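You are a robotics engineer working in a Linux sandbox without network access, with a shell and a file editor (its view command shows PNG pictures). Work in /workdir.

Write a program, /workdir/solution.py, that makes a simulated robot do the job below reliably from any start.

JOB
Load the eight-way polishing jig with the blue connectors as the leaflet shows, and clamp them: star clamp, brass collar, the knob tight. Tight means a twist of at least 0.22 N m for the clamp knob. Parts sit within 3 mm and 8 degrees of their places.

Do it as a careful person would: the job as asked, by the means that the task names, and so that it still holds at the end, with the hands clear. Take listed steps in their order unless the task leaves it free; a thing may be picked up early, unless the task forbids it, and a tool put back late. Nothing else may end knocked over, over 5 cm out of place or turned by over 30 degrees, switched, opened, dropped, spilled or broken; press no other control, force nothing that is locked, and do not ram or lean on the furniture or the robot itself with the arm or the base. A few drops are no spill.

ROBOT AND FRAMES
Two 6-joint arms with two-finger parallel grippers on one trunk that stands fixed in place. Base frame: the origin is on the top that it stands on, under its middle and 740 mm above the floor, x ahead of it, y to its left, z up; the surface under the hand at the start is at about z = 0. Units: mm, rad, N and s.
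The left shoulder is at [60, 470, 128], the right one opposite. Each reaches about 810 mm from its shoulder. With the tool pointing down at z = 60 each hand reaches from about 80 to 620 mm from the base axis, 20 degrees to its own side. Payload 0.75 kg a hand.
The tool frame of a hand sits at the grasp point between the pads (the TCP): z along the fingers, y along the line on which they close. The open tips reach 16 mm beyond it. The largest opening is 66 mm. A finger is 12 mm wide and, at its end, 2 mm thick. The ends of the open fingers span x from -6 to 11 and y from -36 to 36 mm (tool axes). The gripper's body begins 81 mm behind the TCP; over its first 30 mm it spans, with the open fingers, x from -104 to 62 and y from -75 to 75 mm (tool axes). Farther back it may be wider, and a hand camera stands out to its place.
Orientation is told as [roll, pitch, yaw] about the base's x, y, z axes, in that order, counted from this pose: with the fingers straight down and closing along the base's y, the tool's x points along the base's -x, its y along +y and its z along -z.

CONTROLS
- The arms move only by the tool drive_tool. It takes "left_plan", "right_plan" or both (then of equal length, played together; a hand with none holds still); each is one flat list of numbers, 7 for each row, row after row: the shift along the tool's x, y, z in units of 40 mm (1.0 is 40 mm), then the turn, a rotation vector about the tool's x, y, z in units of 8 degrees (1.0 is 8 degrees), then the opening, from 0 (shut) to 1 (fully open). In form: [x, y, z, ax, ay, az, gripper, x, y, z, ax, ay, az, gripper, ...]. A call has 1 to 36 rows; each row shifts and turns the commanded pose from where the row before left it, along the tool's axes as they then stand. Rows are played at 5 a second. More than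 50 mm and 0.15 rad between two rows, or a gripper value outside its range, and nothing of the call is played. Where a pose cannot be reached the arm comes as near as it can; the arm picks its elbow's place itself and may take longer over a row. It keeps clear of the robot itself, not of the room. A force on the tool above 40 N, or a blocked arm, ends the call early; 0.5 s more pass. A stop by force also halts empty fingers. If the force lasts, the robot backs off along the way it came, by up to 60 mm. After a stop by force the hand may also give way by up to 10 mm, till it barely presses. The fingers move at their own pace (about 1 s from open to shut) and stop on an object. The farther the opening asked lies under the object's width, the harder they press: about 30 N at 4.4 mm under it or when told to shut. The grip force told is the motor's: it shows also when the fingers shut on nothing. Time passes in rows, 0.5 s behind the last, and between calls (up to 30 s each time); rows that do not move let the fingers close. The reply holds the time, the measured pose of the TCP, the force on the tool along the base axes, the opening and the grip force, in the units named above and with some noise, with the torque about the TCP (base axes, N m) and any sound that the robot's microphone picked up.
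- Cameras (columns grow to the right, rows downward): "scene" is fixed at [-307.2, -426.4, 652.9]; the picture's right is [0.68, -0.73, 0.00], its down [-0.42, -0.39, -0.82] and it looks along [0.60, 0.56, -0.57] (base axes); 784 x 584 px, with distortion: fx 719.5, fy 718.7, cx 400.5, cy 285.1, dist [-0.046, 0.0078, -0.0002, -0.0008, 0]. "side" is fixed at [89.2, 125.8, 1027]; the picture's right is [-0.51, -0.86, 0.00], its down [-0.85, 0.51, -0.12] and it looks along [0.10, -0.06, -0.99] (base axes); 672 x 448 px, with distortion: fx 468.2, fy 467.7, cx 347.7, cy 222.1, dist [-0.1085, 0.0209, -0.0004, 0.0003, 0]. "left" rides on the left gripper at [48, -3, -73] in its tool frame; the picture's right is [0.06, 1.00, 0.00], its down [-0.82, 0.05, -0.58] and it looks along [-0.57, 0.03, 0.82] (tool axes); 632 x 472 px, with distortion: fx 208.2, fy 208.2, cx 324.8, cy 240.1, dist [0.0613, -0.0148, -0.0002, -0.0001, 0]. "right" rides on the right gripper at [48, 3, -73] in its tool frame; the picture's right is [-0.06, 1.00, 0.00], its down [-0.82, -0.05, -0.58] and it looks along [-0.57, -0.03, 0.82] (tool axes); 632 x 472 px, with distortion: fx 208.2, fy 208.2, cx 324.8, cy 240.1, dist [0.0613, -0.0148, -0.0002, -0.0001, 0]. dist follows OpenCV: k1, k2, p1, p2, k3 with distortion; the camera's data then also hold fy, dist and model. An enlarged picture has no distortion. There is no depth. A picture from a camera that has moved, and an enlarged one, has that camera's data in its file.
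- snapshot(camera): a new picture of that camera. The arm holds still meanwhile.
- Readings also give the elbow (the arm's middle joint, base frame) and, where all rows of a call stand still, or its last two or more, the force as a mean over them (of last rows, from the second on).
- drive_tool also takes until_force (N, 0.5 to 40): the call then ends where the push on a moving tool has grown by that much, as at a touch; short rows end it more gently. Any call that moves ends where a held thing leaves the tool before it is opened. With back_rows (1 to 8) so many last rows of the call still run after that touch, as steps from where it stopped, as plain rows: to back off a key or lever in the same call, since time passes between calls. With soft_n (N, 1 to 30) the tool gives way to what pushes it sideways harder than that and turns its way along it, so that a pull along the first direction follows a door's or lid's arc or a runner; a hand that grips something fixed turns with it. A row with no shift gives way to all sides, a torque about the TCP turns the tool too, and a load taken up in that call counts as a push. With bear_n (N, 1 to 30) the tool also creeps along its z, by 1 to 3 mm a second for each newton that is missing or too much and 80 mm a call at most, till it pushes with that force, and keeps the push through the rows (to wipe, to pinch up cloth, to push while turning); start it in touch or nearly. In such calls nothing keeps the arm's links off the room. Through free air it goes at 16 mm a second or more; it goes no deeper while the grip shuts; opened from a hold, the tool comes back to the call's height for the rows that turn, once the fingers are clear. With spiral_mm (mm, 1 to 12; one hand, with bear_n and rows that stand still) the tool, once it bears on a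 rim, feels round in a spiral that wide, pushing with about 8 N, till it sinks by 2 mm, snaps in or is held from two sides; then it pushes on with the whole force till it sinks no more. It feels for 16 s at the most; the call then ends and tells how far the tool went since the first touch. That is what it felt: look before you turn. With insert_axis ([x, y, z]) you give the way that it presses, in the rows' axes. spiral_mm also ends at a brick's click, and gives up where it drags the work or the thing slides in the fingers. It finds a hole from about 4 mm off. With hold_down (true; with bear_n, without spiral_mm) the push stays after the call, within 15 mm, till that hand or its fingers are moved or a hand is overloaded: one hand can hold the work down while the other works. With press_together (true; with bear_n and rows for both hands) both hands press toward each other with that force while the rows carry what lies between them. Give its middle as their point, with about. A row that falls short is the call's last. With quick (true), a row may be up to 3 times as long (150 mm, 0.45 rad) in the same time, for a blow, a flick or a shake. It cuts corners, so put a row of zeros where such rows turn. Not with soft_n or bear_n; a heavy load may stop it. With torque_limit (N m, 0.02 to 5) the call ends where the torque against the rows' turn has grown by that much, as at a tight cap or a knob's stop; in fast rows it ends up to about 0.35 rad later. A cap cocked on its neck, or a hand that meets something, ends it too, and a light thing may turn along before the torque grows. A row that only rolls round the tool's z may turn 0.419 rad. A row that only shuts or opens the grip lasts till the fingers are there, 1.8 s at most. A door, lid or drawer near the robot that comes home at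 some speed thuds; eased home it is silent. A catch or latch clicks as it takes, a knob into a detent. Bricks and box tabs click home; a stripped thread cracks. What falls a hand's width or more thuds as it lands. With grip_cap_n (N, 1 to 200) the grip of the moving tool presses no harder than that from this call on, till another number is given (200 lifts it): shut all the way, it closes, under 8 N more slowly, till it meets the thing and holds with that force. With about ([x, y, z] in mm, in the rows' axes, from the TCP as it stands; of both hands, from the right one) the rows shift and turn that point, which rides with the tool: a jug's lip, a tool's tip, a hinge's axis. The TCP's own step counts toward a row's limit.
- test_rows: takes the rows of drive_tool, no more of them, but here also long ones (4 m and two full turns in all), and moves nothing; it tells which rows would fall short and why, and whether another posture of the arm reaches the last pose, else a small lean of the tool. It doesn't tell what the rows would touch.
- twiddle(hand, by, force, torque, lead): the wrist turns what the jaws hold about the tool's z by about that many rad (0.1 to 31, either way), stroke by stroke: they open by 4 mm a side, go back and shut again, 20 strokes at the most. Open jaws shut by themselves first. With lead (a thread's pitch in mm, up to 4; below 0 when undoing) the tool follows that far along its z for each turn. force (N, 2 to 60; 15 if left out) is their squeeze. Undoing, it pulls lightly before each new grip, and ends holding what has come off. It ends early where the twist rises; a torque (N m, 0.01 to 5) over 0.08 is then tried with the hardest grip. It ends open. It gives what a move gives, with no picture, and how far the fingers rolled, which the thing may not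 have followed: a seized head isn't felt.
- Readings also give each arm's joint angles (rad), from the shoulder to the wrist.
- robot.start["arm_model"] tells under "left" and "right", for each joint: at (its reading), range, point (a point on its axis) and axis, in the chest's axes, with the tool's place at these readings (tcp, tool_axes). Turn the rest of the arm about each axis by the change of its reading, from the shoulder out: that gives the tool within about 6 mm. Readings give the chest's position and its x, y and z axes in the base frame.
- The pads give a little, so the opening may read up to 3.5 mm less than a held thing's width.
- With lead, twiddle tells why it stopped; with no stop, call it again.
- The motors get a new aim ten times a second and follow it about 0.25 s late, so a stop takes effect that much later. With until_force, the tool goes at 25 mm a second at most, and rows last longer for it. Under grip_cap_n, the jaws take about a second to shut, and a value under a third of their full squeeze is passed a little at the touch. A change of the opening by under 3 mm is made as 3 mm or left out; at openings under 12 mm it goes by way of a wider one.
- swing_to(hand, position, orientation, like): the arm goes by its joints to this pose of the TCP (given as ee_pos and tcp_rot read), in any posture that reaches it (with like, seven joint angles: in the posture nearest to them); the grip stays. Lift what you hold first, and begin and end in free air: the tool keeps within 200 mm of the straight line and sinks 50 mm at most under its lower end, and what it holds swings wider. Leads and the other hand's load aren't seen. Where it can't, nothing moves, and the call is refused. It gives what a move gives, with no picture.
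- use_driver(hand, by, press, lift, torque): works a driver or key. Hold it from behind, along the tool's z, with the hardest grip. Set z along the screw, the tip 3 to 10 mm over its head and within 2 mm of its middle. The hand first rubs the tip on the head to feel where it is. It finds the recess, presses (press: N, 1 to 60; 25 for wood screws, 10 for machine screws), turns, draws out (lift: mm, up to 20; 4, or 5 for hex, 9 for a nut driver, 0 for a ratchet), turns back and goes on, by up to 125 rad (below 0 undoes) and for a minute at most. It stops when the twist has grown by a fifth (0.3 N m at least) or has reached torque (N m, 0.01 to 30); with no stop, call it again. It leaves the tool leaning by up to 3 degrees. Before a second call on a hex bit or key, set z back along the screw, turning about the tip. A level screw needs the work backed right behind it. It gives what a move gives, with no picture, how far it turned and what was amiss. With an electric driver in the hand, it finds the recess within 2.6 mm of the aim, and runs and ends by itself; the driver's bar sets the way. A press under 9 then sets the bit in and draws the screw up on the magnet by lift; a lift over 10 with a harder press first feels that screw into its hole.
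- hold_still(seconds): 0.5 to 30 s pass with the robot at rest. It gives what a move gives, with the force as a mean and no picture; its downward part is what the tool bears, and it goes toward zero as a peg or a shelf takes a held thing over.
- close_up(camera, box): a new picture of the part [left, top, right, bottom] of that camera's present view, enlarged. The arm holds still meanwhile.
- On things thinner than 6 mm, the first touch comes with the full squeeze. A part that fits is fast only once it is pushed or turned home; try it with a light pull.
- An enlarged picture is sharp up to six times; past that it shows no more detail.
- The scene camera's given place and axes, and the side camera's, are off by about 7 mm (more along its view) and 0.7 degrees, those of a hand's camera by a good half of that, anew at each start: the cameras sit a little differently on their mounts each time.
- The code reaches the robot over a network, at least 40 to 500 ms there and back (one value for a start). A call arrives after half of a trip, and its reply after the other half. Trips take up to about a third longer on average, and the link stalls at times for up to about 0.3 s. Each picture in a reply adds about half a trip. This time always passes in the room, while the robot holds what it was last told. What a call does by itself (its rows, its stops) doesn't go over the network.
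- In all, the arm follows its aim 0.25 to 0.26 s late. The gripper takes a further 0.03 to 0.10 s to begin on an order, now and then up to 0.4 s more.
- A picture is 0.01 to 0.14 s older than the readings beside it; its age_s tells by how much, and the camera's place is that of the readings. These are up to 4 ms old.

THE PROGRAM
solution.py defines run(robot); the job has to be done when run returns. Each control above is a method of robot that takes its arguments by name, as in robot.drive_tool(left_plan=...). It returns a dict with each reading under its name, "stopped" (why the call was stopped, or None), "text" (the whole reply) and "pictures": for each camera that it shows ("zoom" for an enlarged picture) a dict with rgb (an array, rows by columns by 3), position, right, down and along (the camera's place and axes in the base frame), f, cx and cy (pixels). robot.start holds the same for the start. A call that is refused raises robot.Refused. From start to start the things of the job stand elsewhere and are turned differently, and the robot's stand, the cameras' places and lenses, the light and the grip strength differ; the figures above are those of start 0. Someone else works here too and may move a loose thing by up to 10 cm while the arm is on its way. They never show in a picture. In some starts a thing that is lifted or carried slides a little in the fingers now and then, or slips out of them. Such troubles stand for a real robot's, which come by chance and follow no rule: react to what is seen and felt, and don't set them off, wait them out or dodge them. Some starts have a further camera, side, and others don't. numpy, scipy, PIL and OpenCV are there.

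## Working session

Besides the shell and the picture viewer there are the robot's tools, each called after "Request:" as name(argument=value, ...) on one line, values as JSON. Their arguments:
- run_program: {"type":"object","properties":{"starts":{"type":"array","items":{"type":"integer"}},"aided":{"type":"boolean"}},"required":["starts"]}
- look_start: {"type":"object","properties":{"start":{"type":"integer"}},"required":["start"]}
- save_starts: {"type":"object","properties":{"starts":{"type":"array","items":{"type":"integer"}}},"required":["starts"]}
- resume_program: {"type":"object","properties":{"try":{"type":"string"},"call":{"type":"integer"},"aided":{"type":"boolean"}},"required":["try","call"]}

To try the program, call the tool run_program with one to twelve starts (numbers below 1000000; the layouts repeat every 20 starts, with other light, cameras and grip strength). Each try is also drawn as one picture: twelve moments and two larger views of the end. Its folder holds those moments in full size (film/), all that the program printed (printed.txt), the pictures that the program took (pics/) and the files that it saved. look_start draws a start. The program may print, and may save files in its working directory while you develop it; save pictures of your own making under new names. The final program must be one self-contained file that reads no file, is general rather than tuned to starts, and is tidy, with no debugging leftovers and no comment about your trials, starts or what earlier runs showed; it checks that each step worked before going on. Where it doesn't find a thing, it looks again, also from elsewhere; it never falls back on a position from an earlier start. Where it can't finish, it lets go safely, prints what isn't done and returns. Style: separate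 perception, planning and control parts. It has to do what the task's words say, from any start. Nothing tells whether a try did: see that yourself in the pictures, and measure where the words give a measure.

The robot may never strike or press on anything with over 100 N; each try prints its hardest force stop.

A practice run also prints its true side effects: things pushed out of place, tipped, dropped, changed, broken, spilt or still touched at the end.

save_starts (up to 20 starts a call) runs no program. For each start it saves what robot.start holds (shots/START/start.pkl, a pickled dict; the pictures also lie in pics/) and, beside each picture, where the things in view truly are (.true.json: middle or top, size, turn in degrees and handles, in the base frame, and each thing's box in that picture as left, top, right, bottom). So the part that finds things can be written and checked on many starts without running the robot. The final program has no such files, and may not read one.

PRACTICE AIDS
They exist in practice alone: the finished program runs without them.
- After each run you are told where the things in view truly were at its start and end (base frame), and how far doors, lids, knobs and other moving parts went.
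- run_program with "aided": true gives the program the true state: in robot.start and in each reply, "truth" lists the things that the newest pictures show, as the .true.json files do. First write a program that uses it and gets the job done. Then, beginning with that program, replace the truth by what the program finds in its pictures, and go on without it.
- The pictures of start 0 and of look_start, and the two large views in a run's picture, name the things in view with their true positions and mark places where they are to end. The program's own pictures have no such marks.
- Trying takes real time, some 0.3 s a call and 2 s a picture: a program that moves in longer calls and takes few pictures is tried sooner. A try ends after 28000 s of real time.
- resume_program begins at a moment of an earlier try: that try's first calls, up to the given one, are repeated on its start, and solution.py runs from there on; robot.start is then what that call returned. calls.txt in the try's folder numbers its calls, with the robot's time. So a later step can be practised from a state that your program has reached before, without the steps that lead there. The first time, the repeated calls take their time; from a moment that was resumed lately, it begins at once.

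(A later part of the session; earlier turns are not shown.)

View /tmp/m183b.png

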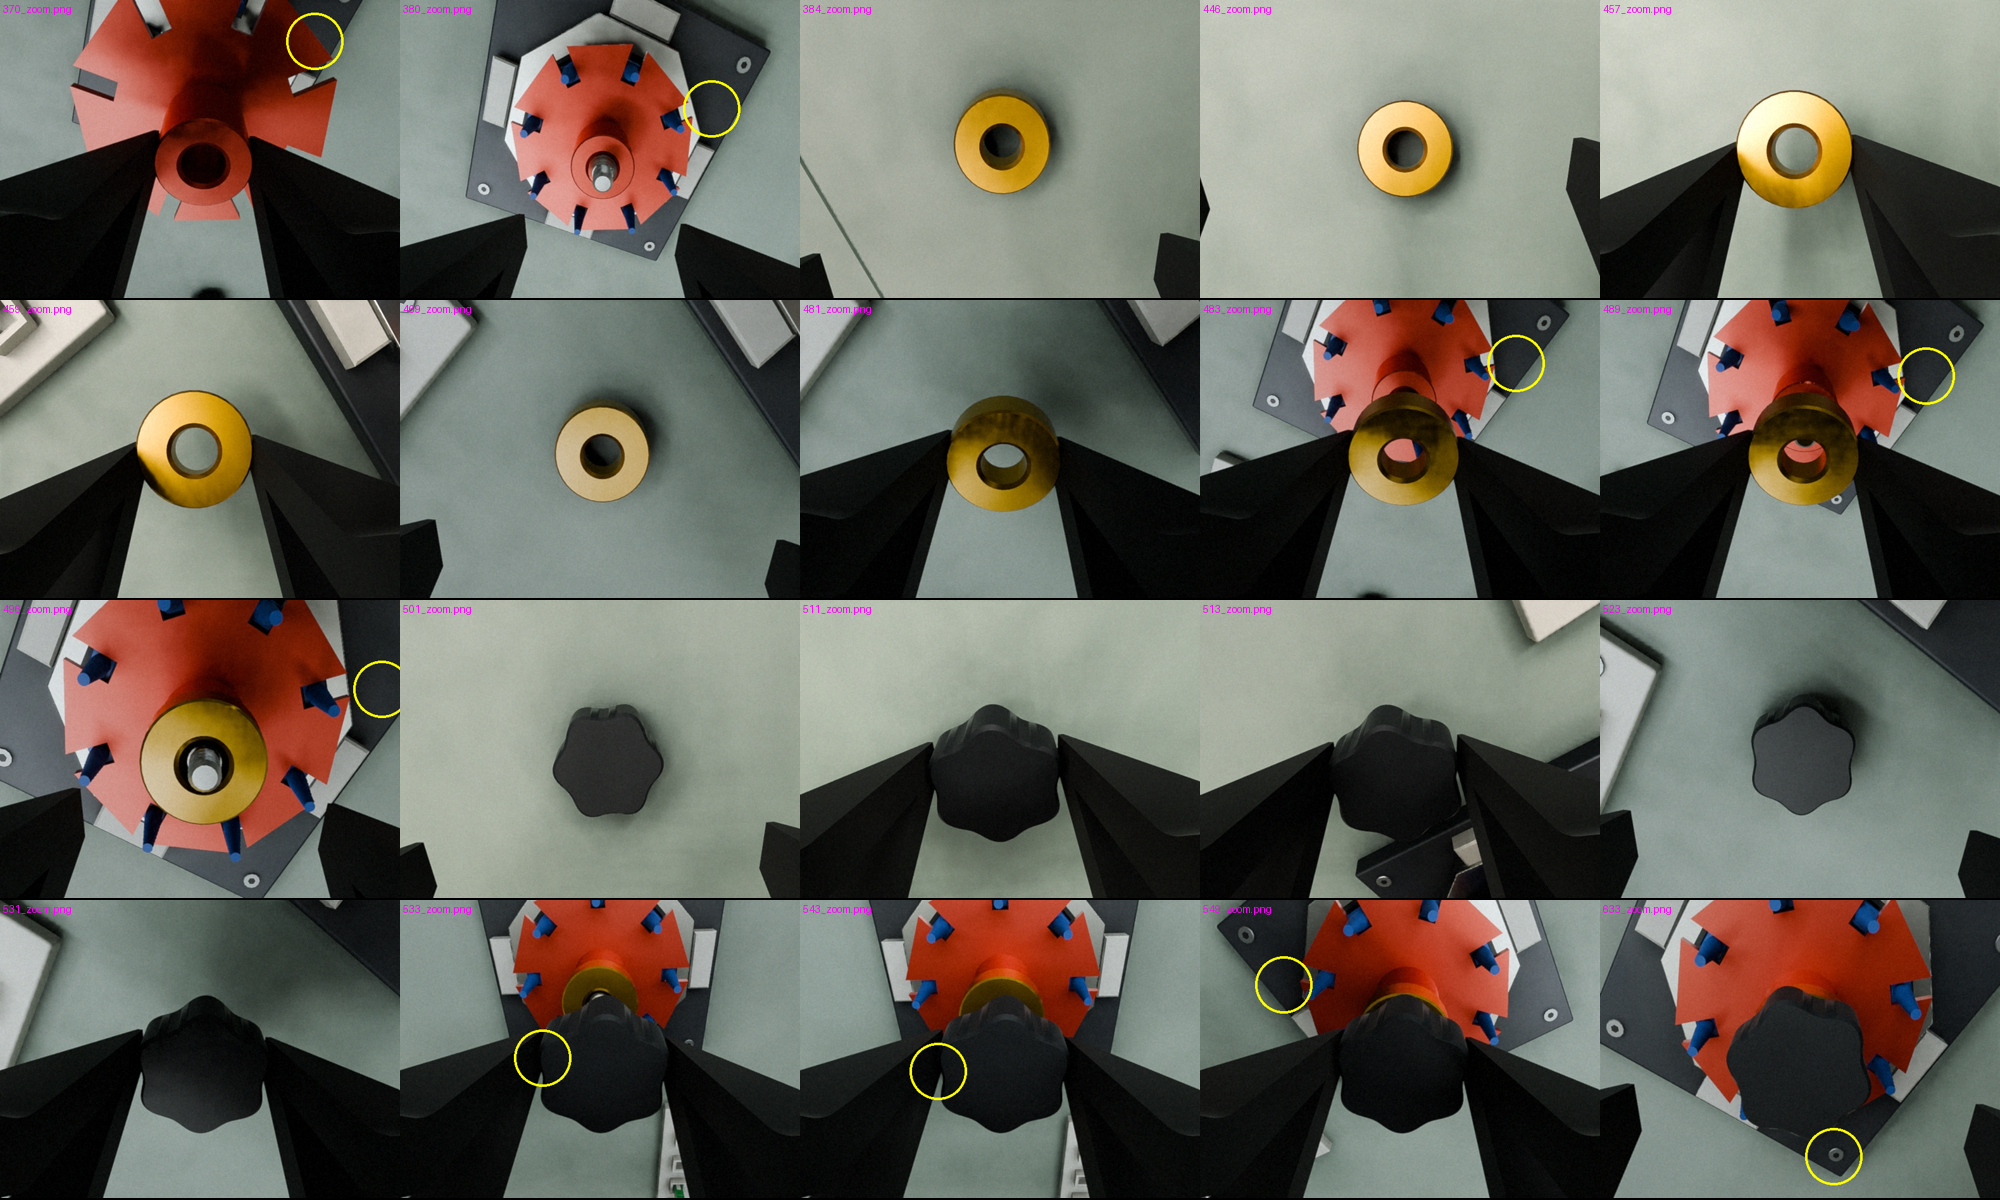

